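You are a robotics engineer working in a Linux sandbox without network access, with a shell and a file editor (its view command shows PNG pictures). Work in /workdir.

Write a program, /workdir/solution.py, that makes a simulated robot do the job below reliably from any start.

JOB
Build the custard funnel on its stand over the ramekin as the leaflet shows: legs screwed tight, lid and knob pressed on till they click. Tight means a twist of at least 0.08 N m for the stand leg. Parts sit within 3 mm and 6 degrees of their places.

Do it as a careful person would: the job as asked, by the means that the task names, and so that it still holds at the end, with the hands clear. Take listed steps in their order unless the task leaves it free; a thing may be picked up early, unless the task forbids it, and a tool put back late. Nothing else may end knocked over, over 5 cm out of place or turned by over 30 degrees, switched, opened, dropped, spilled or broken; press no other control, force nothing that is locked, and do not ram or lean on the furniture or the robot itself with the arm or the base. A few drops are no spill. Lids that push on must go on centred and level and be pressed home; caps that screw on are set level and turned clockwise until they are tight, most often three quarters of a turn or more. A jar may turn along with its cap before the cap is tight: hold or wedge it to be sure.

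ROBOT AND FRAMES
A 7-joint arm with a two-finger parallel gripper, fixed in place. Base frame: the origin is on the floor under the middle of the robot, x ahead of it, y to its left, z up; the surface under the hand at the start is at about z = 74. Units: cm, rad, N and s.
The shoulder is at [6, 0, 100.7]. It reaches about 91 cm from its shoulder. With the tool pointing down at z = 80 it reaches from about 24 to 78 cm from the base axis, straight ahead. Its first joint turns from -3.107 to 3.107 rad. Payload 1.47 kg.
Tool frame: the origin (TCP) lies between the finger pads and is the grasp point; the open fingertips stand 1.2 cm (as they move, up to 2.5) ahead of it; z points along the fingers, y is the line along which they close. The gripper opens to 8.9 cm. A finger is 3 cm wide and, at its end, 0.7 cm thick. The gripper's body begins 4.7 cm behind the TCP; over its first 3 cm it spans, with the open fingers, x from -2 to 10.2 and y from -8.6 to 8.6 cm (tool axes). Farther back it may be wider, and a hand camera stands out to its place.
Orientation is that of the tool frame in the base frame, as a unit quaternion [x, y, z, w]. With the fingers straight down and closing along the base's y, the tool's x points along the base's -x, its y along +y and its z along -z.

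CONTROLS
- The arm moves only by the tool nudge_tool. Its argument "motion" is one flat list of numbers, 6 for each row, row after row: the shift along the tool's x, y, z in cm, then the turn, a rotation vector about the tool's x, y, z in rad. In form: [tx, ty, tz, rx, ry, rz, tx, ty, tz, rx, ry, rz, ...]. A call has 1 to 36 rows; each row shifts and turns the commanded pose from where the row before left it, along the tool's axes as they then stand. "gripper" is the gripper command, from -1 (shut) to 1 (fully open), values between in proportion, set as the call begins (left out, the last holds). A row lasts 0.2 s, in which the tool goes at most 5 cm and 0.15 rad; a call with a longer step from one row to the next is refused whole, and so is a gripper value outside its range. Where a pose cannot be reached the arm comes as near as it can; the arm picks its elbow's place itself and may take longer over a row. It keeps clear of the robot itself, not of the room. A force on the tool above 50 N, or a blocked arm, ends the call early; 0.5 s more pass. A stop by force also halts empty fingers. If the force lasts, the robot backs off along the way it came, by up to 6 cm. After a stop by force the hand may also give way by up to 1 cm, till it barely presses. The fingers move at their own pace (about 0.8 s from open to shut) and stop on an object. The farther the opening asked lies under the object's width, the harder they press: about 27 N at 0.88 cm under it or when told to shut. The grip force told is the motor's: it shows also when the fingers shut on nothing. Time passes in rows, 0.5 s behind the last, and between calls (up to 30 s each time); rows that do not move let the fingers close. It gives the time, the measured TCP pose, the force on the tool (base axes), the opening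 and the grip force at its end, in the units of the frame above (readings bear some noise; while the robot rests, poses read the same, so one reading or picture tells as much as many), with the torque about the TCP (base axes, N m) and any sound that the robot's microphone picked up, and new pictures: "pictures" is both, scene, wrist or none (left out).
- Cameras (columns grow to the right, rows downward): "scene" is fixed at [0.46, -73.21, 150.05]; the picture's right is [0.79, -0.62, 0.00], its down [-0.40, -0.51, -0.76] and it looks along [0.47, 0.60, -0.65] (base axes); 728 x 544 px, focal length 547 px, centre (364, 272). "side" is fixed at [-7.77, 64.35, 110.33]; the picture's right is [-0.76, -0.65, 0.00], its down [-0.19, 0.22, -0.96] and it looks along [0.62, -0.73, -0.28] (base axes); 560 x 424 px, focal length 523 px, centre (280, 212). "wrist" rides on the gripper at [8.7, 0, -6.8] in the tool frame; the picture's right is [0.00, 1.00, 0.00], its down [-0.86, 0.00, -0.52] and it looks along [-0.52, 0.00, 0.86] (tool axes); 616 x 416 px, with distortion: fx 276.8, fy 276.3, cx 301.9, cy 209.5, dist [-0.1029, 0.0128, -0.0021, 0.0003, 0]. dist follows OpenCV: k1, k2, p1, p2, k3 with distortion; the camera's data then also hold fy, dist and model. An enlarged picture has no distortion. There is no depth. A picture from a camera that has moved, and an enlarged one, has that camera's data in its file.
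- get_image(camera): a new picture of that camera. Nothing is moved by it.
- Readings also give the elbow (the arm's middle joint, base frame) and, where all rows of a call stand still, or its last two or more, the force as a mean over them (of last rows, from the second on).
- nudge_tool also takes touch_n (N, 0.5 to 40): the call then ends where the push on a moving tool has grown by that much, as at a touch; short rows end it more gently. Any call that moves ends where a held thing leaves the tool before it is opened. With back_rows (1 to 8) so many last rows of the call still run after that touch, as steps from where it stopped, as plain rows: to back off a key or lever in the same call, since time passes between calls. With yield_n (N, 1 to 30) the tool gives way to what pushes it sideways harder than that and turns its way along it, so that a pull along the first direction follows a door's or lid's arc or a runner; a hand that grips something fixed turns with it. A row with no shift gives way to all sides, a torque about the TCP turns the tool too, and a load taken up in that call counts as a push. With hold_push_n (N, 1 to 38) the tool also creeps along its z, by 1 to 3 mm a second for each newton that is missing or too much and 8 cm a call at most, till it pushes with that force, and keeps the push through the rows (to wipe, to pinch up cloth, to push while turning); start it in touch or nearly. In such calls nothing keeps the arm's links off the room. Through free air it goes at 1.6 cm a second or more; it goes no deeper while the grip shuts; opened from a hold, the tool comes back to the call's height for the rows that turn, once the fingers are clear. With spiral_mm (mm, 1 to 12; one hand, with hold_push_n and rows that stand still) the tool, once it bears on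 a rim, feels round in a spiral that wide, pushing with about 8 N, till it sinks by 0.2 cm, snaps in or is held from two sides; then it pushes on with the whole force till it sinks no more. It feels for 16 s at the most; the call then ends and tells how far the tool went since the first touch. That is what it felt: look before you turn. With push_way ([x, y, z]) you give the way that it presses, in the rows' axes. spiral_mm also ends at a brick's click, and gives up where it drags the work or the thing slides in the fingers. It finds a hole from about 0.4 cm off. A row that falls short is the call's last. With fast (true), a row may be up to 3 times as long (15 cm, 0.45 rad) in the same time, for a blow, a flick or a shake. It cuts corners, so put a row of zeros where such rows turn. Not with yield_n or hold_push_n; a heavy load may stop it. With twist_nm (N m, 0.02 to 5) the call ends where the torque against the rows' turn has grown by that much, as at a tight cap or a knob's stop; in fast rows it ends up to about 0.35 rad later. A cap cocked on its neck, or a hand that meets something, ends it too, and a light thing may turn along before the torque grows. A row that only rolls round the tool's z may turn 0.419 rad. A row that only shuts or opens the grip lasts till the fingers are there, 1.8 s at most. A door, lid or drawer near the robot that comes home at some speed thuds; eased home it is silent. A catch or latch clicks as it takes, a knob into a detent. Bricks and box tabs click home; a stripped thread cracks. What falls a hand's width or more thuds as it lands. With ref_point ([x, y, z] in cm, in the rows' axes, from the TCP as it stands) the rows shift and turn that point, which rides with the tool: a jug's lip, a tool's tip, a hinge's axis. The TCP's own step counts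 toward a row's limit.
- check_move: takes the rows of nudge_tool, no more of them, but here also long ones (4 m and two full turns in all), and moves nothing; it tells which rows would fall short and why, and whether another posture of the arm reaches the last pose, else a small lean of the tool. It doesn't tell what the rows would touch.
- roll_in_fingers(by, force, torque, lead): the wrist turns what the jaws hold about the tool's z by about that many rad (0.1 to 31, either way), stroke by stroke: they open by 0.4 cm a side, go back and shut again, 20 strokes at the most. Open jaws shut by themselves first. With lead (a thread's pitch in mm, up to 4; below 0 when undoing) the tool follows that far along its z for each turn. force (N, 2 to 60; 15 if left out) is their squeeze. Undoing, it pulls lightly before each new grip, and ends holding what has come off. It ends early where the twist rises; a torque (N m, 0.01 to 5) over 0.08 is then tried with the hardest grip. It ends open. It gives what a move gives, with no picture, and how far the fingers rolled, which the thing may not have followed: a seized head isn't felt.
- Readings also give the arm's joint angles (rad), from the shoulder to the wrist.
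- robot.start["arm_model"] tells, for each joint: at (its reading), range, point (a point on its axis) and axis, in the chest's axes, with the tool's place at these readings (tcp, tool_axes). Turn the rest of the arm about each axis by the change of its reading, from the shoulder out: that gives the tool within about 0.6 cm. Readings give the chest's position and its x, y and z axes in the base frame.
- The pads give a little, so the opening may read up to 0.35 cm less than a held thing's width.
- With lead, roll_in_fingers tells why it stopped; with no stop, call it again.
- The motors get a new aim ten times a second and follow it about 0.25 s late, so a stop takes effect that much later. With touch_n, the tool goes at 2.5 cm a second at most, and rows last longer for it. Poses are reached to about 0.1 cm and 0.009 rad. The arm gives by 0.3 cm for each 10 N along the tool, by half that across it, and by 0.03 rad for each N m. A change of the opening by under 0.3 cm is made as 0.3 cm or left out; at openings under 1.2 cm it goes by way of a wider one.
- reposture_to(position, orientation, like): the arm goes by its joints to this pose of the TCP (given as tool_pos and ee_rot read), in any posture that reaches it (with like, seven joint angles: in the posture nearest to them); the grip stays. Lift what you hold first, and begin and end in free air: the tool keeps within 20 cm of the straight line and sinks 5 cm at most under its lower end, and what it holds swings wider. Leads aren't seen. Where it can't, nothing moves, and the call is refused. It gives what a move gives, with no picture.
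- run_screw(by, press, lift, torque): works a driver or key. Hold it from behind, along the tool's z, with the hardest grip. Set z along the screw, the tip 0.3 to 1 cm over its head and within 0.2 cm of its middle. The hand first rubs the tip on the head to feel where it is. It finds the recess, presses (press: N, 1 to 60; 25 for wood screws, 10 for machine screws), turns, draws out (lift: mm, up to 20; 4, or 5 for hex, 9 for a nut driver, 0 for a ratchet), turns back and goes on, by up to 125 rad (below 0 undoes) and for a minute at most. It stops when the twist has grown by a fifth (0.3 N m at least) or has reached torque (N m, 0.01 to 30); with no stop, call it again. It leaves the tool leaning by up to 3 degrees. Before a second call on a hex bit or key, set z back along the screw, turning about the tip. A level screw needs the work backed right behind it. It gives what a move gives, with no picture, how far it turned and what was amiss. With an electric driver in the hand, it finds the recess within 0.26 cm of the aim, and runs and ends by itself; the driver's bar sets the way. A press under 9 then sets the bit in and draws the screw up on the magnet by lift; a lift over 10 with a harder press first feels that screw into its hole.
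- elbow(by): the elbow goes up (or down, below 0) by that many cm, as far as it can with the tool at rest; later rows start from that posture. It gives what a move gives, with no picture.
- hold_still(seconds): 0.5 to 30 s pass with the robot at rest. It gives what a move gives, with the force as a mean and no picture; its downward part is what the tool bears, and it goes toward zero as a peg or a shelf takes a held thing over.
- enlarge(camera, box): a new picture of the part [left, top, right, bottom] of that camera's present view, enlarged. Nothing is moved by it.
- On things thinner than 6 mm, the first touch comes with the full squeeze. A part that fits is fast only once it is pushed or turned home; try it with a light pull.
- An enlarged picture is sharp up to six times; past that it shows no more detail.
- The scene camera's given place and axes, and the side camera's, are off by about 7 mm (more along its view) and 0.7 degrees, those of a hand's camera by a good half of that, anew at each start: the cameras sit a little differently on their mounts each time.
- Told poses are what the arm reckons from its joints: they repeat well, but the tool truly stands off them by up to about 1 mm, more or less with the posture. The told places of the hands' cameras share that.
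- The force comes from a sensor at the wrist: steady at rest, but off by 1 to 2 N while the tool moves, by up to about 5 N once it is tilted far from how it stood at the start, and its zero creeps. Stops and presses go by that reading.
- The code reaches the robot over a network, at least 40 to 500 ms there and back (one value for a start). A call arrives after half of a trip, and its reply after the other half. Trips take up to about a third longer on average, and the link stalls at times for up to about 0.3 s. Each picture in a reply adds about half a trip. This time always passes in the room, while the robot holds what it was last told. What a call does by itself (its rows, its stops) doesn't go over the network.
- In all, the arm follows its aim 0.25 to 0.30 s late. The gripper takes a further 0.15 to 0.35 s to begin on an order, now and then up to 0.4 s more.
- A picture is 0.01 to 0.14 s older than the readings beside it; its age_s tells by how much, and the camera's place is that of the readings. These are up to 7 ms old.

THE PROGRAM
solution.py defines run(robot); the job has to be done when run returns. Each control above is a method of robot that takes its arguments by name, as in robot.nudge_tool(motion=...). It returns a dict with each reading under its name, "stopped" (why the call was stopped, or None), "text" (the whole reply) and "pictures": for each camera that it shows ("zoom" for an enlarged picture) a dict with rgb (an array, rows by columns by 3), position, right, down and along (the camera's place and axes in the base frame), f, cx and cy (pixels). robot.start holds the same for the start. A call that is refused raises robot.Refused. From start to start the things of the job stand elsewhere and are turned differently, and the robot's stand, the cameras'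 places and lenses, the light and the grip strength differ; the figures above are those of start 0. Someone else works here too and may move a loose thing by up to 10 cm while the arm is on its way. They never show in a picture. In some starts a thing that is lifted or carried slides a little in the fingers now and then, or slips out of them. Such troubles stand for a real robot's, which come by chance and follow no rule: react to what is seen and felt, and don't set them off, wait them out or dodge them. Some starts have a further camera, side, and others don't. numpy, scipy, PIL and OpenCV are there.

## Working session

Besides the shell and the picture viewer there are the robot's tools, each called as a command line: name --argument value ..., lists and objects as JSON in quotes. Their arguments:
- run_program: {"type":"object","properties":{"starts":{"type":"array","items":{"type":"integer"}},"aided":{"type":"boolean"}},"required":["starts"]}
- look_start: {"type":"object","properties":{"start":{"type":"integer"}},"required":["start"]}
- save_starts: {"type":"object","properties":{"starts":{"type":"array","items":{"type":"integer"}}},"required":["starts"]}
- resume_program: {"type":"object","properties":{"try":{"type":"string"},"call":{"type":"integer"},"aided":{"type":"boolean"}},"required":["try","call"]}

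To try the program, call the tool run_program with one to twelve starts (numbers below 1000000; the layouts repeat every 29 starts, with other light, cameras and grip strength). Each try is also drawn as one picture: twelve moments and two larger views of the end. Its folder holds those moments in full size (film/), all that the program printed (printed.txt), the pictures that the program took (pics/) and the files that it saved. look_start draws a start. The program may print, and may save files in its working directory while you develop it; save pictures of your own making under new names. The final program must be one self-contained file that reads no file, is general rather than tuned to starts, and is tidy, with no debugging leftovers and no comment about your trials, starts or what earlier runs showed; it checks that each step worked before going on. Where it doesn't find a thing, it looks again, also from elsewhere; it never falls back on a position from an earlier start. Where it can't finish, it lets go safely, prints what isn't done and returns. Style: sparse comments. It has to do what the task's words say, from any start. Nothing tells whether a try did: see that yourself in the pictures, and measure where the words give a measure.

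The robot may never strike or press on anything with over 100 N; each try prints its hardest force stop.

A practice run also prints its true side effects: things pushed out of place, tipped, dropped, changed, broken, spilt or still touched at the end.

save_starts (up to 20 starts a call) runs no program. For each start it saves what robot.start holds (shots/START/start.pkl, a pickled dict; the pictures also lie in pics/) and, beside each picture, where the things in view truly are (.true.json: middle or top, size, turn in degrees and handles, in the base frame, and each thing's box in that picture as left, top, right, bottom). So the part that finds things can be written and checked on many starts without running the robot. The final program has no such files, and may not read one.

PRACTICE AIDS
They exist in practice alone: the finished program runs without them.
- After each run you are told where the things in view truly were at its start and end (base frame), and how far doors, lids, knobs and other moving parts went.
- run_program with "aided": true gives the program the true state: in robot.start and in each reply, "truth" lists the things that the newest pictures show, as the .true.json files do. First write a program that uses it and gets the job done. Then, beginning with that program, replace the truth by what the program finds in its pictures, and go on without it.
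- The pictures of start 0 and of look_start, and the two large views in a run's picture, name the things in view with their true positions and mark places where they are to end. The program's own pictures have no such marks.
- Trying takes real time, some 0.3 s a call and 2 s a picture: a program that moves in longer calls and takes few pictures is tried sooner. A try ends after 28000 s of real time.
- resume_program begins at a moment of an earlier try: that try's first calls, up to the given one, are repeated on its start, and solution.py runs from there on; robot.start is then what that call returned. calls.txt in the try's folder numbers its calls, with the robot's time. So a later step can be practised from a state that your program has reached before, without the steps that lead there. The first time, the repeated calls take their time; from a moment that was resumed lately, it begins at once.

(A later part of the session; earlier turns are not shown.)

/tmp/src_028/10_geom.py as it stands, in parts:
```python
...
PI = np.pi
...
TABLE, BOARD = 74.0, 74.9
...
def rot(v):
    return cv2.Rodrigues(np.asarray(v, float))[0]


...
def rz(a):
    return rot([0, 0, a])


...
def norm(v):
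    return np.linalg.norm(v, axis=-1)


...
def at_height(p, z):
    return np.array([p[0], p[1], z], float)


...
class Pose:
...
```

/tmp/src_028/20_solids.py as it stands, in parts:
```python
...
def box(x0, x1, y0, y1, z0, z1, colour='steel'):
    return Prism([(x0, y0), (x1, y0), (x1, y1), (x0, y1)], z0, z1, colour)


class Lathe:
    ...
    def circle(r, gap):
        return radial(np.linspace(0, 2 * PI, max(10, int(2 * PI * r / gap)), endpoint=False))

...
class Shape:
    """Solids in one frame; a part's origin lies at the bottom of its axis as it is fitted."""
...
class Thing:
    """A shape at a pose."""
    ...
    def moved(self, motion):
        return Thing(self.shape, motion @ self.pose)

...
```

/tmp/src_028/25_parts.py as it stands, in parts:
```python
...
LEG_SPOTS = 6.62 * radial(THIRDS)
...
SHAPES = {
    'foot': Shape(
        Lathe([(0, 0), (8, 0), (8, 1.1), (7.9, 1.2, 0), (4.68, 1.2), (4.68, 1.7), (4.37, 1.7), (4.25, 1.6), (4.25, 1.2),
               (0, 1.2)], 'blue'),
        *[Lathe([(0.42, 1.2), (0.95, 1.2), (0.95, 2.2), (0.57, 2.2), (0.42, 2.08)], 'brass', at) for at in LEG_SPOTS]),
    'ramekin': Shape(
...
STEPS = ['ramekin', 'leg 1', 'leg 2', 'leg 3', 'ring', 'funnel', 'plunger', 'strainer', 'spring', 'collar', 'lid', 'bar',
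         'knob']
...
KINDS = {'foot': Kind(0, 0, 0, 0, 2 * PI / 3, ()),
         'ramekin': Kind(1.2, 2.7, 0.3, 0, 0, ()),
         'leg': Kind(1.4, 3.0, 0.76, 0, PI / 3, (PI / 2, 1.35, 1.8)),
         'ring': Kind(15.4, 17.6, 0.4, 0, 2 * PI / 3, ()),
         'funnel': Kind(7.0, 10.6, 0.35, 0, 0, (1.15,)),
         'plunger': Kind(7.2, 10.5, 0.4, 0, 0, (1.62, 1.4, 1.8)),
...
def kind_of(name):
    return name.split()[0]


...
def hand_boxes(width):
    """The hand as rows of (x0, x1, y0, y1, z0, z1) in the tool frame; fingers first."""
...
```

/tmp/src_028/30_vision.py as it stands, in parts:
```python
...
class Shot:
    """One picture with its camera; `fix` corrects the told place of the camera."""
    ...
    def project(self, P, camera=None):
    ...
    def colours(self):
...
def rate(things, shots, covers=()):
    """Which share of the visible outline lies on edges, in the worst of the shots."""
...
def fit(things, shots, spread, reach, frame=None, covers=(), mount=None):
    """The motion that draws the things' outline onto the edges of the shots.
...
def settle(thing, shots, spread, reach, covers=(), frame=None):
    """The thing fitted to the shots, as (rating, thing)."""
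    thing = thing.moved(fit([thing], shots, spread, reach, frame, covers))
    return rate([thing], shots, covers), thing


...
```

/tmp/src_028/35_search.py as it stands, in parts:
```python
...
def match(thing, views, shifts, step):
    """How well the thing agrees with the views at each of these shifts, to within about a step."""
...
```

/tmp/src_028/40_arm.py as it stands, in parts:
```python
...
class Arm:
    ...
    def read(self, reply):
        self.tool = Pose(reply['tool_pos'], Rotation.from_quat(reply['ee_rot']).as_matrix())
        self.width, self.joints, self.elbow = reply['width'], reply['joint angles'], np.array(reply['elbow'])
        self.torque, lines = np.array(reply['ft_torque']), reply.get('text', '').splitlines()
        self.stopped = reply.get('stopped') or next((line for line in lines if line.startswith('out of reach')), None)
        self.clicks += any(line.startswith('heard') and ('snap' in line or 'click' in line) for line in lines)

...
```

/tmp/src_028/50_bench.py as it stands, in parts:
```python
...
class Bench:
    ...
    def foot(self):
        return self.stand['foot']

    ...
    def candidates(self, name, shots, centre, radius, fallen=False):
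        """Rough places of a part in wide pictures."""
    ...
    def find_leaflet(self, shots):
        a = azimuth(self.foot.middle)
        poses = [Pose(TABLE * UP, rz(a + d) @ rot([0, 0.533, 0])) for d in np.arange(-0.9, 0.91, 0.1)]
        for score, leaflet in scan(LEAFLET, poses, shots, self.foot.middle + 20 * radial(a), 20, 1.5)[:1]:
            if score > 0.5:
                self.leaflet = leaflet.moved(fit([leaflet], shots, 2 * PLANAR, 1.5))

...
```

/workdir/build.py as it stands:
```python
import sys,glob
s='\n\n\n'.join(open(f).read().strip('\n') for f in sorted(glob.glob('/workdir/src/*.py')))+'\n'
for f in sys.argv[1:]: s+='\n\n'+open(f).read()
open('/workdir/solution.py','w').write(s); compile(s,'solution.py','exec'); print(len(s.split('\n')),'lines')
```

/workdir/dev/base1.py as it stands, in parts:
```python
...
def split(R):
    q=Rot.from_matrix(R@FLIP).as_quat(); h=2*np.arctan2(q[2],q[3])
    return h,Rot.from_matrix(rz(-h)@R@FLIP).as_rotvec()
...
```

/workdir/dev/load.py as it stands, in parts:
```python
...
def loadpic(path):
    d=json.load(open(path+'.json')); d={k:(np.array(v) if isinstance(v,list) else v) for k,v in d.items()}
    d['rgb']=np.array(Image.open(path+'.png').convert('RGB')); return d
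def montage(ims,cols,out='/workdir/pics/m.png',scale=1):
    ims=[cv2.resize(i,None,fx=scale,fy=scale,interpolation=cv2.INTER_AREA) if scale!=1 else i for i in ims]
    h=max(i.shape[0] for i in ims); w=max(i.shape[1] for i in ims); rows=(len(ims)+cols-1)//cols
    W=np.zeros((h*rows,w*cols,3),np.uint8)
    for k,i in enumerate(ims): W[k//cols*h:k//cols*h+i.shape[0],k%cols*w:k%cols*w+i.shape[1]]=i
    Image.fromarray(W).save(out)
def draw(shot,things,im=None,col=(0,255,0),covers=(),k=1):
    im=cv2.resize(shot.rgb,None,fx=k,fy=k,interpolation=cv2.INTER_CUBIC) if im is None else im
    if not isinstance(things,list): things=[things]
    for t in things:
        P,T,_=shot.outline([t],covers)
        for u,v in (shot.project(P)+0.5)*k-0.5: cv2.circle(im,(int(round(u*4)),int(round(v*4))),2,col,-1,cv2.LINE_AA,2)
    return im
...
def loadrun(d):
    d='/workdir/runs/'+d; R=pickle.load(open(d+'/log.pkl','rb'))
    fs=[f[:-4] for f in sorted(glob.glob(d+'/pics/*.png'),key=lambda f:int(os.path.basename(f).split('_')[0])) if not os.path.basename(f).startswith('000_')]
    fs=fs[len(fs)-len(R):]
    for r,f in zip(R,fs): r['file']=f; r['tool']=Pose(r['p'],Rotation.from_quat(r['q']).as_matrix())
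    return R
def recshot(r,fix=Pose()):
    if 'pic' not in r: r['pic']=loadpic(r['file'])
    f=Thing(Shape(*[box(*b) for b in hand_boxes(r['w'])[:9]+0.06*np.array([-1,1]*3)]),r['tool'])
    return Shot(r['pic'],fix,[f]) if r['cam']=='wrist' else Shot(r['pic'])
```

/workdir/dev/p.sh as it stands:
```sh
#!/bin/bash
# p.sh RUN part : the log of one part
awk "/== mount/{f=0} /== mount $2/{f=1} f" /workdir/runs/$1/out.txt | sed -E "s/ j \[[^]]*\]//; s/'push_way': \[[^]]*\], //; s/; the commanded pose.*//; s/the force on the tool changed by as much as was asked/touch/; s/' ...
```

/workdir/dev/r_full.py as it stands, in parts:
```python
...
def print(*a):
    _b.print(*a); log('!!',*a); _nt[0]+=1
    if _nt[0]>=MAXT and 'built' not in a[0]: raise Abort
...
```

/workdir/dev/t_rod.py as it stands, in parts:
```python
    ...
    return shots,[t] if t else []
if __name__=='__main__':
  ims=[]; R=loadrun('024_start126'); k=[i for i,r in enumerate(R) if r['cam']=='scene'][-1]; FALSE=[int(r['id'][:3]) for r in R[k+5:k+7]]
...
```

View /workdir/runs/028_start24/film.png

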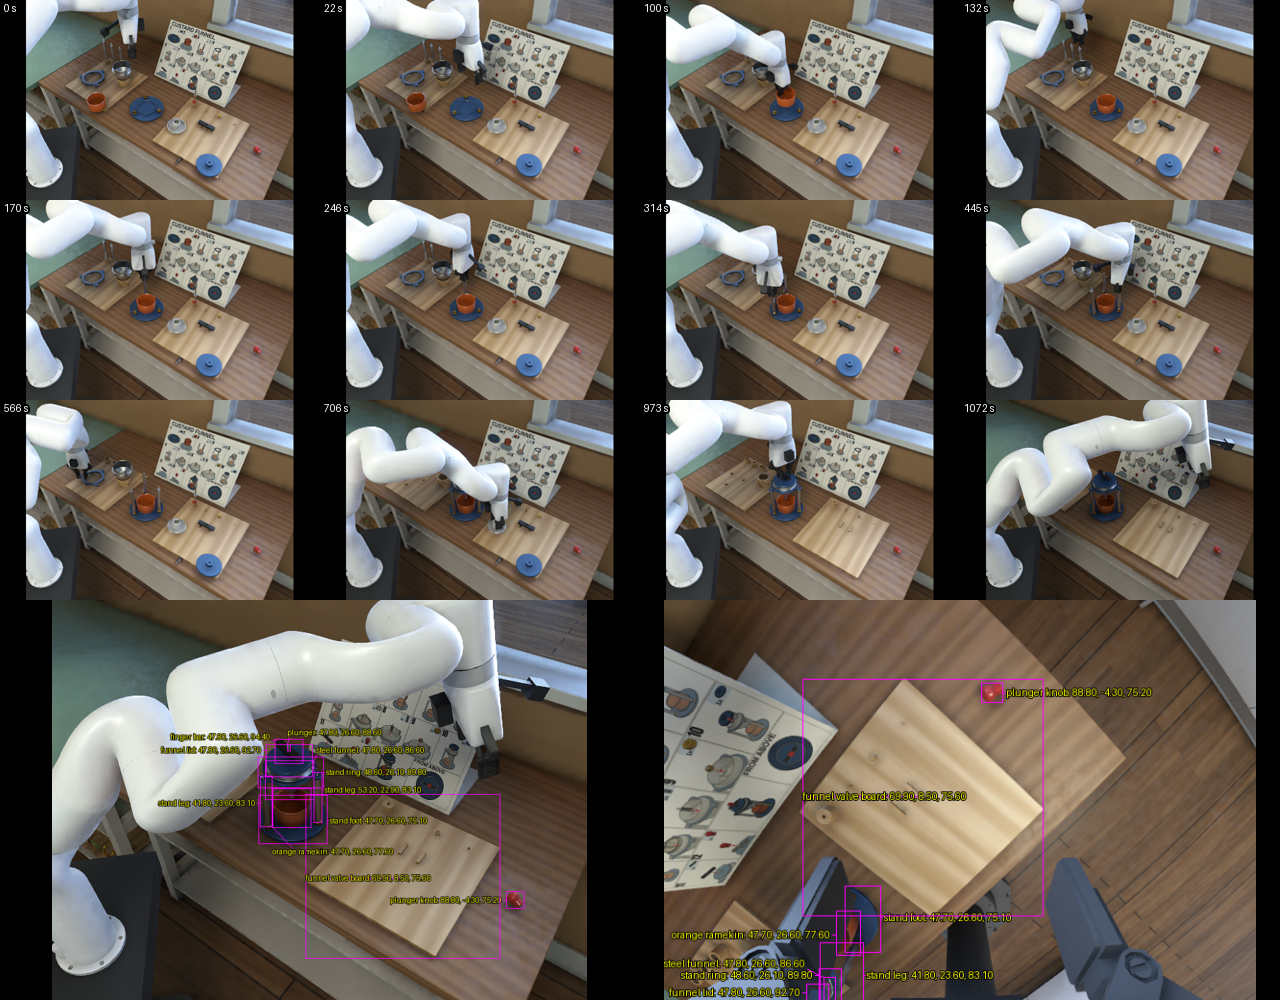

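```bash
cd /workdir; cat dev/mont.py; cat dev/hook.py; cat dev/r_full.py; cat dev/resume.py; cat dev/load.py; ls runs/028_start25/pics | grep png | awk -F_ '$1>335 && $1<480' | tr '\n' ' '
```

```text
import sys
from PIL import Image, ImageDraw
out,cols,scale=sys.argv[1],int(sys.argv[2]),float(sys.argv[3]); fs=sys.argv[4:]
ims=[Image.open(f).convert('RGB') for f in fs]
ims=[i.resize((int(i.width*scale),int(i.height*scale)),Image.LANCZOS) for i in ims]
w=max(i.width for i in ims); h=max(i.height for i in ims)
W=Image.new('RGB',(w*cols,h*((len(ims)+cols-1)//cols)))
for k,i in enumerate(ims):
    ImageDraw.Draw(i).text((3,3),'/'.join(fs[k].split('/')[-3:]).replace('/pics','').replace('.png',''),fill=(255,255,0))
    W.paste(i,((k%cols)*w,(k//cols)*h))
W.save(out)
# ---- dev harness
import pickle as _pk, builtins as _b, time as _time, traceback as _tb
np.set_printoptions(precision=2,suppress=True,linewidth=220)
_out=open('out.txt','w')
def log(*a): _b.print(*a,file=_out,flush=True)
class Spy:
    def __init__(s,robot,n=0):
        s.r=robot; s.start=robot.start; s.Refused=robot.Refused; s.n=n; s.rec=[]; s.last=robot.start; s.tag=''; s.T={}; s.see(robot.start)
    def see(s,d):
        new={}
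        for t in d.get('truth') or []: new.setdefault(t['name'],[]).append(t)
        s.T.update(new)
    def __getattr__(s,name):
        def call(**k):
            d=getattr(s.r,name)(**k); s.n+=1; s.see(d)
            if 'tool_pos' in d: s.last=d
            for cam,p in (d.get('pictures') or {}).items():
                p['id']=f'{s.n:03d}_{cam}'
                s.rec.append(dict(id=p['id'],tag=s.tag,p=s.last['tool_pos'],q=s.last['ee_rot'],w=s.last['width'],truth=d.get('truth'),cam=k.get('camera')))
            if name not in('get_image','enlarge'):
                extra=[l for l in d['text'].split('\n') if l.split(':')[0] not in ('clock','tool_pos','ee_rot','wrist_force','ft_torque','width','grasp_force','joint angles','elbow','chest position','chest axes',"joints allow a turn about the tool's z of")]
                o={a:b for a,b in k.items() if a!='motion'}
                log(f"  #{s.n} t{d.get('clock')} n{len(k.get('motion',[]))//6}",o or '',np.array(d.get('tool_pos',0)),'F',np.array(d.get('wrist_force',0)),'Mz',d.get('ft_torque',[0]*3)[2],'w',d.get('width'),'j',np.array(d.get('joint angles',[0]*7))[[2,4,5,6]],extra or '')
            return d
        return call
    def save(s): _pk.dump(s.rec,open('log.pkl','wb'))
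# ---- dev: traced run
_N={'stand foot':'foot','orange ramekin':'ramekin','stand ring':'ring','steel funnel':'funnel','plunger':'plunger','strainer disc':'strainer','coil spring':'spring','spring collar':'collar','finger bar':'bar','stand leg':'leg','funnel lid':'lid','plunger knob':'knob'}
_R={v:k for k,v in _N.items()}
_spy=None
_nt=[0]; MAXT=7
class Abort(BaseException): pass
def print(*a):
    _b.print(*a); log('!!',*a); _nt[0]+=1
    if _nt[0]>=MAXT and 'built' not in a[0]: raise Abort
def _kind(t): return next((k for k,s in SHAPES.items() if s is t.shape),None)
def _err(t):
    k=_kind(t); T=_spy.T.get(_R.get(k))
    if not T: return ''
    m=t.middle+(t.pose.R@[0.93,0,0]*0 if k=='ring' else 0)
    u=min(T,key=lambda u:norm(np.array(u['centre'])-m)); c=np.array(u['centre'])
    if k=='ring': c=c-0.93*radial(np.radians(u['yaw']+90))
    return 'err %s tilt %.1f/%s'%(m-c,np.degrees(t.pose.tilt),u['tilt'])
_settle=settle
def settle(thing,*a,**k):
    r,t=_settle(thing,*a,**k)
    if _spy.tag.startswith('check_grip'): return r,t
    log('     settle',_kind(t),'%.2f'%r,t.middle,'by',t.middle-thing.middle,_err(t)); return r,t
def _trace(cls,name,show=lambda s,r:''):
    f=getattr(cls,name)
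    def g(s,*a,**k):
        t0=_time.process_time(); old=_spy.tag; _spy.tag=name+' '+(a[0] if a and isinstance(a[0],str) else '')
        if name in('mount',): log('==',name,a[0],'call',_spy.n); _save(s,a[0])
        try: r=f(s,*a,**k)
        finally: _spy.tag=old
        log('   >',name,*[x for x in a if isinstance(x,(str,float,int))],show(s,r),'cpu %.1f'%(_time.process_time()-t0)); return r
    setattr(cls,name,g)
def _state(s):
    P=lambda t:(t.pose.p.round(4).tolist(),rotvec(t.pose.R).round(6).tolist())
    return dict(fix=(s.arm.fix.p.tolist(),rotvec(s.arm.fix.R).tolist()),loose={n:P(t) for n,t in s.loose.items()},stand={n:P(t) for n,t in s.stand.items()},
        holders={n:P(t) for n,t in s.holders.items()},trays=[P(t) for t in s.trays],leaflet=s.leaflet and P(s.leaflet),n=_spy.n)
_states={}
def _save(s,name): _states[name]=_state(s); _pk.dump(_states,open('states.pkl','wb'))
def _load(s,d):
    Q=lambda p:Pose(p[0],rot(p[1]))
    s.arm.fix=Q(d['fix']); s.trays=[Thing(TRAY,Q(p)) for p in d['trays']]; s.leaflet=d['leaflet'] and Thing(LEAFLET,Q(d['leaflet']))
    s.loose={n:Thing(SHAPES[kind_of(n)],Q(p)) for n,p in d['loose'].items()}; s.stand={n:Thing(SHAPES[kind_of(n)],Q(p)) for n,p in d['stand'].items()}
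    s.holders={n:Thing(HOLDERS[kind_of(n)],Q(p)) for n,p in d['holders'].items()}
for _n in ('mount','fetch','examine','set_down','lower','screw','start_thread','press','search_stand','look_around','sweep','calibrate'): _trace(Builder,_n)
_cg=Builder.check_grip
def _check(s,name):
    a=s.held.moved(s.arm.tool); _cg(s,name); b=s.held.moved(s.arm.tool); return 'by %s %s'%(b.middle-a.middle,_err(b))
Builder.check_grip=_check; _trace(Builder,'check_grip',lambda s,r:r)
_trace(Builder,'inspect',lambda s,r:r)
_trace(Builder,'line_up',lambda s,r:np.array(r))
_trace(Builder,'survey',lambda s,r:'fix %s %s '%(s.arm.fix.p,np.degrees(rotvec(s.arm.fix.R)))+' '.join('%s %s'%(n,t.middle) for n,t in s.loose.items() if n in('lid','ramekin','strainer','knob','spring')))
_trace(Builder,'choose_hold',lambda s,r:'cost %.2f lean %.2f head %.2f open %.1f contact %s'%(r.cost,lean_of(r.tool),polar(r.tool)[3],r.opening,r.contact))
_rate=rate; _last=[0]
def rate(*a,**k): _last[0]=_rate(*a,**k); return _last[0]
_trace(Builder,'track_stand',lambda s,r:'%s %.2f %s %.1f %s'%(r,_last[0],s.stand[s.anchor].middle,np.degrees(s.stand[s.anchor].pose.yaw),_err(s.stand[s.anchor])))
_run=run; RESUME=None; ONLY=None
def run(robot):
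    global _spy,STEPS
    _spy=Spy(robot,RESUME['n'] if RESUME else 0)
    if RESUME:
        Builder.survey=lambda s:_load(s,RESUME); STEPS=[n for n in STEPS if n not in RESUME['stand']]
    if ONLY: STEPS=[n for n in STEPS if n in ONLY]
    try: _run(_spy)
    except Abort: pass
    except Exception: log(_tb.format_exc()); _b.print('CRASH')
    finally: _spy.save()
import sys,pickle,subprocess
run,name=sys.argv[1],sys.argv[2]
d=pickle.load(open(f'/workdir/runs/{run}/states.pkl','rb'))[name]
calls=[l for l in open(f'/workdir/runs/{run}/calls.txt')]
open('/tmp/res.py','w').write('RESUME=%r\n'%d+('ONLY=%r\n'%sys.argv[3].split(',') if len(sys.argv)>3 else ''))
subprocess.run(['python3','build.py','dev/hook.py','dev/r_full.py','/tmp/res.py'])
print('my n',d['n'],'lines',len(calls))
import sys, glob, json, pickle, os
for _f in sorted(glob.glob('/workdir/src/*.py')):
    exec(compile(open(_f).read(),_f,'exec'))
np.set_printoptions(precision=3,suppress=True,linewidth=200)
from PIL import Image
def loadpic(path):
    d=json.load(open(path+'.json')); d={k:(np.array(v) if isinstance(v,list) else v) for k,v in d.items()}
    d['rgb']=np.array(Image.open(path+'.png').convert('RGB')); return d
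def montage(ims,cols,out='/workdir/pics/m.png',scale=1):
    ims=[cv2.resize(i,None,fx=scale,fy=scale,interpolation=cv2.INTER_AREA) if scale!=1 else i for i in ims]
    h=max(i.shape[0] for i in ims); w=max(i.shape[1] for i in ims); rows=(len(ims)+cols-1)//cols
    W=np.zeros((h*rows,w*cols,3),np.uint8)
    for k,i in enumerate(ims): W[k//cols*h:k//cols*h+i.shape[0],k%cols*w:k%cols*w+i.shape[1]]=i
    Image.fromarray(W).save(out)
def draw(shot,things,im=None,col=(0,255,0),covers=(),k=1):
    im=cv2.resize(shot.rgb,None,fx=k,fy=k,interpolation=cv2.INTER_CUBIC) if im is None else im
    if not isinstance(things,list): things=[things]
    for t in things:
        P,T,_=shot.outline([t],covers)
        for u,v in (shot.project(P)+0.5)*k-0.5: cv2.circle(im,(int(round(u*4)),int(round(v*4))),2,col,-1,cv2.LINE_AA,2)
    return im
NAMES={'stand foot':'foot','orange ramekin':'ramekin','stand ring':'ring','steel funnel':'funnel','plunger':'plunger','strainer disc':'strainer','coil spring':'spring','spring collar':'collar','finger bar':'bar','stand leg':'leg','funnel lid':'lid','plunger knob':'knob'}
def tpose(t):
    n=NAMES[t['name']]; y=np.radians(t['yaw']); p=np.array([*t['centre'][:2],t['foot_top_z'][0]])
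    if n in('foot','ring'): y+=PI/2
    if n=='ring': p=p-0.93*radial(y)
    return Pose(p,rz(y))
def shot_truth(s):
    T={}
    for f in glob.glob(f'/workdir/shots/{s}/pics/*.true.json'):
        d=json.load(open(f)); d=d if isinstance(d,list) else d.get('things',d)
        for t in d:
            if not any(np.allclose(u['centre'],t['centre']) for u in T.get(t['name'],[])): T.setdefault(t['name'],[]).append(t)
    return T
def loadrun(d):
    d='/workdir/runs/'+d; R=pickle.load(open(d+'/log.pkl','rb'))
    fs=[f[:-4] for f in sorted(glob.glob(d+'/pics/*.png'),key=lambda f:int(os.path.basename(f).split('_')[0])) if not os.path.basename(f).startswith('000_')]
    fs=fs[len(fs)-len(R):]
    for r,f in zip(R,fs): r['file']=f; r['tool']=Pose(r['p'],Rotation.from_quat(r['q']).as_matrix())
    return R
def recshot(r,fix=Pose()):
    if 'pic' not in r: r['pic']=loadpic(r['file'])
    f=Thing(Shape(*[box(*b) for b in hand_boxes(r['w'])[:9]+0.06*np.array([-1,1]*3)]),r['tool'])
    return Shot(r['pic'],fix,[f]) if r['cam']=='wrist' else Shot(r['pic'])
337_zoom.png 339_zoom.png 341_zoom.png 347_zoom.png 348_zoom.png 350_zoom.png 351_zoom.png 361_zoom.png 363_zoom.png 365_zoom.png 367_zoom.png 369_zoom.png 379_zoom.png 381_zoom.png 383_wrist.png 385_wrist.png 387_wrist.png 389_wrist.png 391_wrist.png 393_wrist.png 396_zoom.png 399_zoom.png 401_zoom.png 403_zoom.png 405_zoom.png 407_zoom.png 409_wrist.png 411_wrist.png 414_wrist.png 416_wrist.png 418_zoom.png 420_zoom.png 422_zoom.png 424_zoom.png 427_zoom.png 429_zoom.png 432_wrist.png 434_wrist.png 436_wrist.png 438_wrist.png 441_zoom.png 444_zoom.png 446_zoom.png 448_zoom.png 450_zoom.png 452_zoom.png 455_wrist.png 457_wrist.png 460_wrist.png 463_wrist.png 465_zoom.png 467_zoom.png 470_zoom.png 472_zoom.png 476_zoom.png 479_zoom.png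 
```

View /workdir/runs/028_start25/film.png

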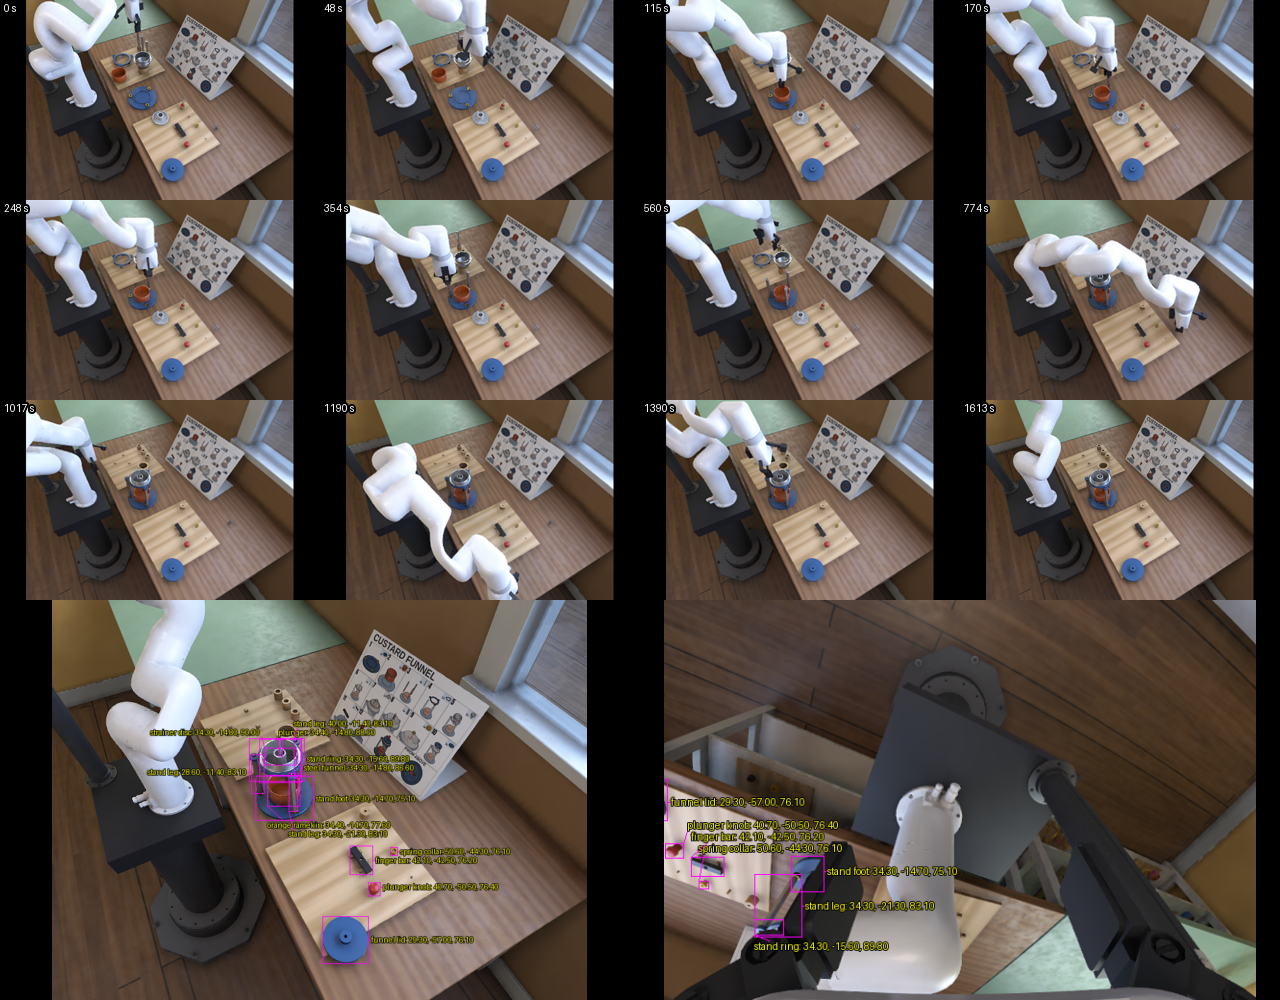

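```bash
cd /workdir; p=runs/028_start25/pics; python3 dev/mont.py pics/m.png 3 0.75 $p/383_wrist.png $p/385_wrist.png $p/387_wrist.png $p/389_wrist.png $p/391_wrist.png $p/393_wrist.png $p/409_wrist.png $p/411_wrist.png $p/414_wrist.png; p=runs/028_start25/pics; python3 dev/mont.py pics/m2.png 5 0.42 $p/{639,643,646,648,651,653,655,661,662,664,665,673,676,679,681}_zoom.png
```

```text
(no output)
```

View /workdir/pics/m.png

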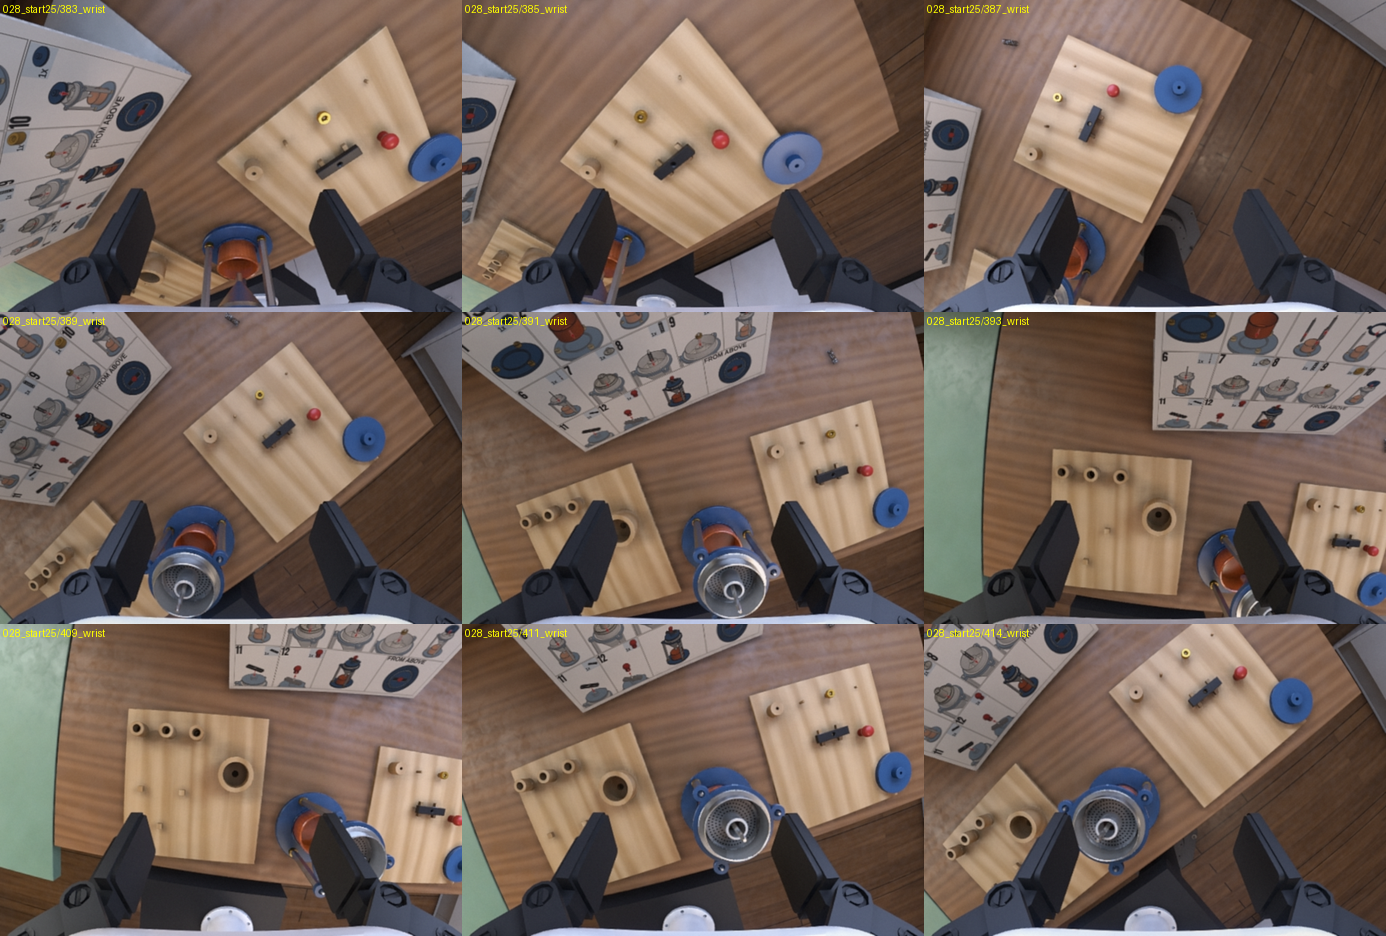

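View /workdir/pics/m2.png

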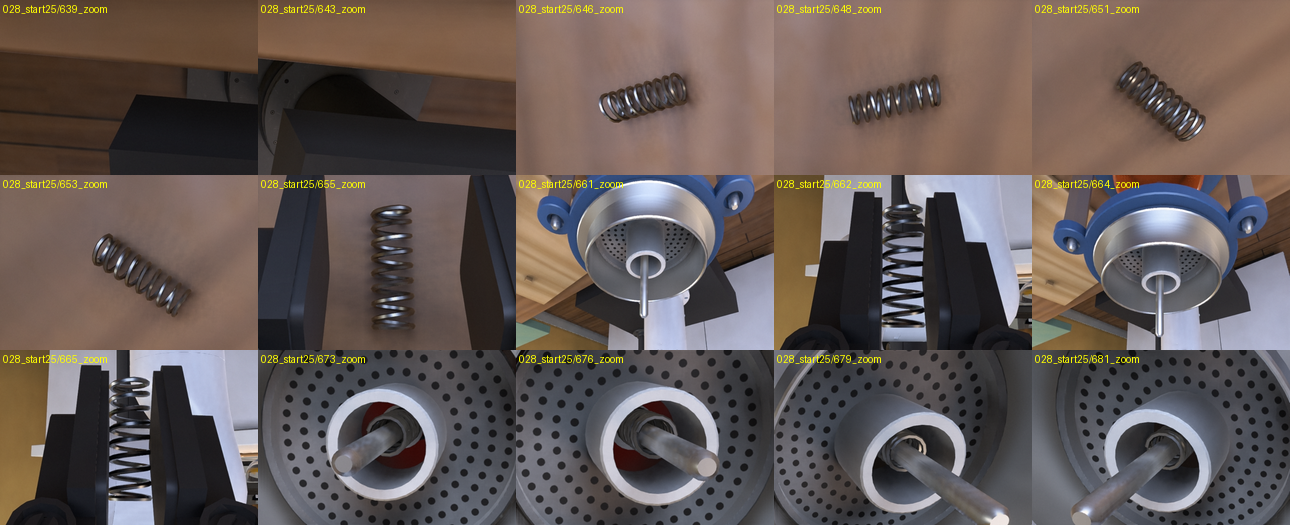

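```bash
cd /workdir; for r in runs/02[2-7]_*; do n=$(basename $r); [ -f $r/out.txt ] && echo "$n $(W=120 dev/p.sh $n spring | grep -B2 '> inspect' | grep -E 'settle spring|inspect' | awk '{printf "%s ", ($1=="settle")?$3:"-> " substr($4,1,5)}')"; done | awk 'NF>1'; cat dev/t_scan.py | head -60
```

```text
022_start30 0.33 0.23 -> 0.111 
022_start62 0.38 0.28 -> 0.098 
022_start64 0.39 0.24 -> 0.033 
022_start68 0.37 0.25 -> 0.018 
022_start69 0.33 0.25 -> 0.127 
023_start44 0.38 0.29 -> 0.210 
023_start46 0.40 0.24 -> 0.152 
023_start47 0.38 0.24 -> 0.109 
023_start65 0.32 0.25 -> 0.062 
023_start71 0.31 0.19 -> 0.055 
023_start72 0.34 0.22 -> 0.036 
023_start87 0.38 0.24 -> 0.043 
023_start88 0.32 0.25 -> 0.123 
023_start90 0.36 0.09 -> 0.055 
023_start92 0.33 0.22 -> -0.01 
023_start95 0.35 0.25 -> 0.217 
023_start96 0.39 0.21 -> 0.130 
024_start117 0.36 0.21 -> -0.00 
027_start132 0.36 0.21 -> 0.117 
027_start133 0.37 0.27 -> 0.090 
027_start134 0.36 0.28 -> 0.090 
027_start135 0.39 0.23 -> 0.001 
027_start145 0.34 0.21 -> 0.035 
027_start147 0.35 0.27 -> 0.138 
027_start149 0.38 0.20 -> 0.184 
027_start151 0.34 0.23 -> 0.069 
027_start152 0.33 0.24 -> 0.088 
027_start155 0.39 0.22 -> 0.065 
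027_start156 0.37 0.18 -> 0.076 
027_start72 0.34 0.22 -> 0.008 
exec(open('dev/load.py').read())
import time
for run in sys.argv[1:]:
    R=loadrun(run); shots=[recshot(r) for r in R if r['tag']=='wide']
    T={}
    for r in R:
        for t in r['truth']: T.setdefault(NAMES.get(t['name'],t['name']),[]).append(t)
    b=Bench.__new__(Bench); b.leaflet,b.trays,b.holders,b.loose,b.held=None,[],{},{},None
    b.stand={'foot':Thing(SHAPES['foot'],tpose(T['foot'][0]))}
    t0=time.time(); b.find_leaflet(shots); t1=time.time(); b.find_trays(shots); t2=time.time()
    err=lambda n,t:norm(np.array([u['centre'] for u in T[kind_of(n)]])-t.middle).min()
    print(run,'%.1fs %.1fs'%(t1-t0,t2-t1),*['%s %.1f'%(n,err(n,t)) for n,t in b.loose.items()])
    for n in ('lid', 'ramekin', 'strainer', 'knob', 'spring'):
        t0=time.time(); c=b.candidates(n,shots,b.foot.middle,55,True); b.loose[n]=c[0][1]
        print('  %-8s'%n,' '.join('%.2f(%.1f)'%(s,err(n,t)) for s,t in c[:4]),' %.1fs'%(time.time()-t0))
```

```bash
cd /workdir; cat > dev/t_spr.py <<'EOF'
exec(open('dev/load.py').read())
Q=lambda p:Pose(p[0],rot(p[1]))
for run in sorted(glob.glob('runs/027_*')):
    run=os.path.basename(run); R=loadrun(run); S=pickle.load(open(f'runs/{run}/states.pkl','rb'))
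    out=[]
    for tag,st in (('inspect strainer','spring'),('inspect spring','collar')):
        d=S[st]; fix=Q(d['fix']); stand={n:Thing(SHAPES[kind_of(n)],Q(p)) for n,p in d['stand'].items()}
        shots=[recshot(r,fix) for r in R if r['tag']==tag][-2:]
        stand.pop('spring',None)
        rs=[]
        for yaw in (0,1.5,3,4.5):
            t=Thing(SHAPES['spring'],Pose(at_height(stand['funnel'].middle,TABLE+14.1),rz(yaw)))
            r,t2=settle(t,shots,[0.2,0.2,0.2,0.04,0.04,0.05],0.3,list(stand.values()))
            rs.append('%.2f(%.2f)'%(r,t2.pose.p[2]-t.pose.p[2]))
        out.append(' '.join(rs))
    print(run,' | '.join(out),flush=True)
# start 25
d='runs/028_start25/pics/'
P=[loadpic(d+f) for f in ('673_zoom','676_zoom')]
shots=[Shot(p) for p in P]
c=np.array([34.35,-14.8,0])
st=Thing(SHAPES['strainer'],Pose(c+[0,0,88.2])); pl=Thing(SHAPES['plunger'],Pose(c+[0,0,81.2]))
for reach in (0.6,0.3,0.1):
    m,fix=fit([st,pl],shots,[0.05]*3+[0]*3,reach,mount=[0.5]*3+[0.01]*3)
    st,pl=st.moved(m),pl.moved(m)
    for s in shots: s.camera=s.camera@fix
print(rate([st],shots,[pl]),[s.camera.p for s in shots])
ims=[]
for yaw in (0,1.5,3,4.5):
    t=Thing(SHAPES['spring'],Pose(at_height(st.middle,TABLE+14.1),rz(yaw)))
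    r,t2=settle(t,shots,[0.2,0.2,0.2,0.04,0.04,0.05],0.3,[st,pl]); print(r,t2.pose.p-t.pose.p,[rate([t2],[s],[st,pl]) for s in shots])
montage([draw(s,[st,t2],covers=[pl,st]) for s in shots]+[np.uint8(255*norm(s.edges))[...,None].repeat(3,2) for s in shots],2)
EOF
python3 dev/t_spr.py
```

```text
027_start132 0.02(0.04) 0.09(-0.09) 0.06(0.03) 0.08(0.30) | 0.36(0.12) 0.37(0.09) 0.37(0.13) 0.37(0.12)
027_start133 0.06(-0.00) 0.07(-0.14) 0.08(-0.04) 0.09(-0.10) | 0.35(0.11) 0.37(0.11) 0.36(0.12) 0.37(0.13)
027_start134 0.10(-0.07) 0.12(0.01) 0.13(-0.07) 0.13(0.13) | 0.35(0.07) 0.36(0.11) 0.35(0.10) 0.36(0.06)
027_start135 0.10(-0.08) 0.11(-0.11) 0.10(-0.08) 0.12(-0.03) | 0.39(-0.04) 0.39(-0.01) 0.37(-0.01) 0.40(-0.04)
027_start145 0.12(0.16) 0.04(0.09) 0.11(0.25) 0.11(0.25) | 0.34(0.06) 0.35(0.04) 0.35(0.04) 0.33(0.04)
027_start147 0.09(0.02) 0.08(-0.26) 0.08(0.05) 0.06(-0.17) | 0.34(0.13) 0.37(0.14) 0.36(0.11) 0.35(0.13)
027_start149 0.08(-0.25) 0.10(-0.34) 0.11(-0.29) 0.11(-0.22) | 0.40(0.23) 0.39(0.22) 0.38(0.21) 0.38(0.22)
027_start151 0.09(0.13) 0.07(0.14) 0.07(0.03) 0.09(-0.09) | 0.36(0.01) 0.36(0.01) 0.35(0.02) 0.35(0.01)
027_start152 0.09(-0.15) 0.05(-0.16) 0.04(0.02) 0.08(0.21) | 0.33(0.12) 0.33(0.09) 0.34(0.09) 0.32(0.07)
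027_start155 0.11(-0.24) 0.08(-0.31) 0.08(-0.22) 0.12(-0.19) | 0.38(0.07) 0.38(0.07) 0.39(0.05) 0.39(0.03)
027_start156 0.08(0.13) 0.11(0.19) 0.11(-0.17) 0.08(-0.31) | 0.35(0.11) 0.37(0.09) 0.38(0.10) 0.35(0.13)
027_start72 0.11(-0.13) 0.09(-0.18) 0.10(-0.40) 0.11(-0.18) | 0.32(-0.01) 0.35(0.06) 0.34(0.07) 0.34(0.03)
0.5539075752233769 [array([ 35.115, -18.741, 110.264]), array([ 38.215, -12.272, 108.919])]
0.348246283055473 [ 0.092 -0.137  0.316] [np.float64(0.348246283055473), np.float64(0.37082055828195404)]
0.3341646538075274 [ 0.087 -0.125  0.312] [np.float64(0.3341646538075274), np.float64(0.37342356398969717)]
0.3318114200156136 [ 0.084 -0.136  0.357] [np.float64(0.3318114200156136), np.float64(0.38604523725510564)]
0.34758475226450625 [ 0.113 -0.122  0.352] [np.float64(0.34758475226450625), np.float64(0.3661929838763949)]
```

View /workdir/pics/m.png

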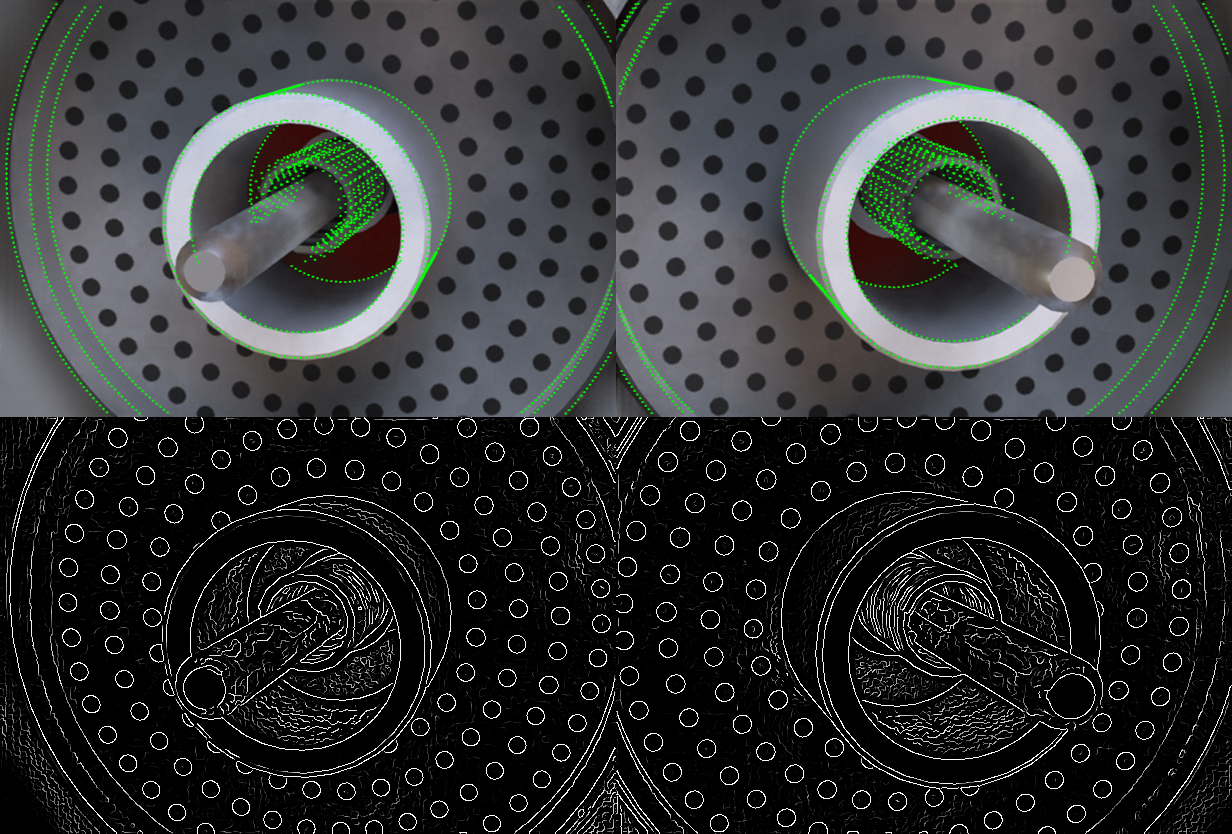

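```bash
cd /workdir; python3 - <<'EOF'
import glob,re,collections,numpy as np
H=collections.defaultdict(list); Rr=collections.defaultdict(list); G=collections.defaultdict(list)
for f in sorted(glob.glob('runs/02[2-7]_*/out.txt')):
    L=open(f).read().split('\n')
    for i,l in enumerate(L):
        m=re.match(r'\s+> inspect (\w+)( \d)? (\S+)',l)
        if m:
            k=m.group(1)
            if m.group(3)=='None': H[k].append(np.nan)
            else:
                H[k].append(float(m.group(3)))
                r=[float(x.split()[2]) for x in L[i-2:i] if x.split()[0]=='settle']
                Rr[k].append(max(r))
        m=re.match(r'\s+> examine (\w+)',l)
        if m and L[i-1].split()[0]=='settle' and i+1<len(L) and 'choose_hold' in L[i+1]:
            G[m.group(1)].append(float(L[i-1].split()[2]))
for k in H:
    h=np.array(H[k]); print('%-9s n%d nan %d  h min %.2f med %.2f top'%(k,len(h),np.isnan(h).sum(),np.nanmin(h),np.nanmedian(h)),np.sort(h[~np.isnan(h)])[-4:].round(2),' rating low',np.sort(Rr[k])[:4],'examine low',np.sort(G[k])[:4])
EOF
```

```text
ramekin   n44 nan 0  h min 0.06 med 0.11 top [0.14 0.14 0.16 0.16]  rating low [0.54 0.54 0.55 0.56] examine low [0.5  0.52 0.54 0.54]
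leg       n116 nan 0  h min -0.07 med 0.04 top [0.09 0.1  0.13 0.14]  rating low [0.46 0.47 0.48 0.48] examine low [0.36 0.38 0.39 0.4 ]
ring      n38 nan 0  h min 0.00 med 0.09 top [0.11 0.11 0.12 0.12]  rating low [0.51 0.52 0.52 0.53] examine low [0.56 0.56 0.56 0.57]
funnel    n32 nan 0  h min -0.03 med 0.01 top [0.05 0.05 0.05 0.06]  rating low [0.63 0.63 0.63 0.64] examine low [0.44 0.45 0.46 0.46]
plunger   n31 nan 0  h min -0.06 med 0.06 top [0.09 0.1  0.1  0.11]  rating low [0.41 0.41 0.43 0.43] examine low [0.32 0.39 0.41 0.41]
strainer  n30 nan 0  h min 0.06 med 0.15 top [0.21 0.24 0.27 0.31]  rating low [0.38 0.39 0.39 0.39] examine low [0.51 0.58 0.58 0.58]
spring    n30 nan 0  h min -0.02 med 0.08 top [0.15 0.18 0.21 0.22]  rating low [0.31 0.32 0.32 0.33] examine low [0.33 0.35 0.35 0.36]
collar    n30 nan 0  h min -0.10 med -0.04 top [0.04 0.05 0.06 0.37]  rating low [0.32 0.45 0.47 0.49] examine low [0.6  0.6  0.61 0.61]
lid       n30 nan 0  h min 0.01 med 0.08 top [0.11 0.11 0.12 0.14]  rating low [0.58 0.58 0.59 0.6 ] examine low [0.66 0.67 0.68 0.68]
bar       n31 nan 2  h min -0.04 med 0.03 top [0.07 0.08 0.13 0.15]  rating low [0.56 0.6  0.6  0.61] examine low [0.5  0.61 0.62 0.62]
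knob      n29 nan 0  h min -0.12 med 0.01 top [0.05 0.05 0.05 0.06]  rating low [0.53 0.53 0.53 0.53] examine low [0.47 0.5  0.5  0.5 ]
```

```bash
cd /workdir; grep -l "inspect collar 0.3" runs/02*/out.txt; cat > dev/t_s25.py <<'EOF'
exec(open('dev/load.py').read())
import time
d='runs/028_start25/pics/'
def shot(f):
    p=loadpic(d+f); s=Shot(p)
    tool=s.told@Pose([8.7,0,-6.8],np.array([[0,1,0],[-0.86,0,-0.52],[-0.52,0,0.86]]).T).inv
    s.covers=[Thing(Shape(*[box(*b) for b in hand_boxes(8.88)[:9]+0.1*np.array([-1,1]*3)]),tool)]
    return s
z=[Shot(loadpic(d+f)) for f in ('646_zoom','648_zoom')]
for s in z:
    ray=s.told.R@np.r_[(s.size/2-s.centre)/s.f,1]; print(s.told.p+ray*(74.6-s.told.p[2])/ray[2])
b=Bench.__new__(Bench); b.leaflet,b.trays,b.holders,b.loose,b.held=None,[],{},{},None
c=np.array([34.3,-14.8,0])
b.stand={'foot':Thing(SHAPES['foot'],Pose(c+[0,0,74],rz(-PI/2)))}
shots=[shot(f'{n}_wrist') for n in (387,389,391,393)]
b.find_leaflet(shots); print(b.leaflet.pose.p,b.leaflet.pose.yaw)
for n in STEPS[:7]:
    k=kind_of(n); p=b.foot.pose(LEG_SPOTS[int(n[-1])-1]) if k=='leg' else c
    b.stand[n]=Thing(SHAPES[k],Pose(at_height(p,74+KINDS[k].seat),rz(-PI/2)))
for n,p,y in (('collar',(50.6,-44.3,75.7),0),('bar',(42.1,-42.5,75.7),0),('lid',(29.3,-57,74.9),0),('knob',(40.7,-50.5,74.9),0)): b.loose[n]=Thing(SHAPES[n],Pose(p,rz(y)))
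if __name__=='__main__':
    t0=time.time(); C=b.candidates('spring',shots,b.foot.middle,55,True); print(time.time()-t0)
    for s,t in C[:12]: print('%.2f'%s,t.middle,'%.1f'%t.pose.tilt)
    ims=[]
    for s in shots:
        im=np.uint8(255*s.colours[1])[...,None].repeat(3,2)//2+s.rgb//2
        for i,(sc,t) in enumerate(C[:8]):
            u,v=s.project(t.middle); cv2.circle(im,(int(u),int(v)),12,(0,255,0)); cv2.putText(im,str(i),(int(u)+12,int(v)),0,0.5,(0,255,0))
        ims.append(im)
    montage(ims,2)
EOF
python3 dev/t_s25.py
```

```text
runs/027_start147/out.txt
[ 66.587 -51.018  74.6  ]
[ 66.423 -51.015  74.6  ]
[ 64.044 -13.449  74.   ] 0.12907964663503851
10.644033670425415
0.65 [ 42.3   -45.3    75.482] 1.6
0.48 [20.4   19.6   76.482] 0.0
0.42 [ 42.    -43.8    75.482] 1.6
0.40 [ 42.3   -40.6    75.482] 1.6
0.39 [ 27.5   -61.6    75.482] 1.6
0.37 [ 30.4   -61.9    75.482] 1.6
0.35 [ 38.4   -21.6    75.582] 0.0
0.35 [ 66.9   -50.7    74.582] 1.6
0.34 [ 41.7   -46.8    74.582] 1.6
0.34 [ 25.7   -60.1    75.482] 1.6
0.32 [18.6   20.2   74.582] 1.6
0.30 [ 31.9   -61.9    74.582] 1.6
```

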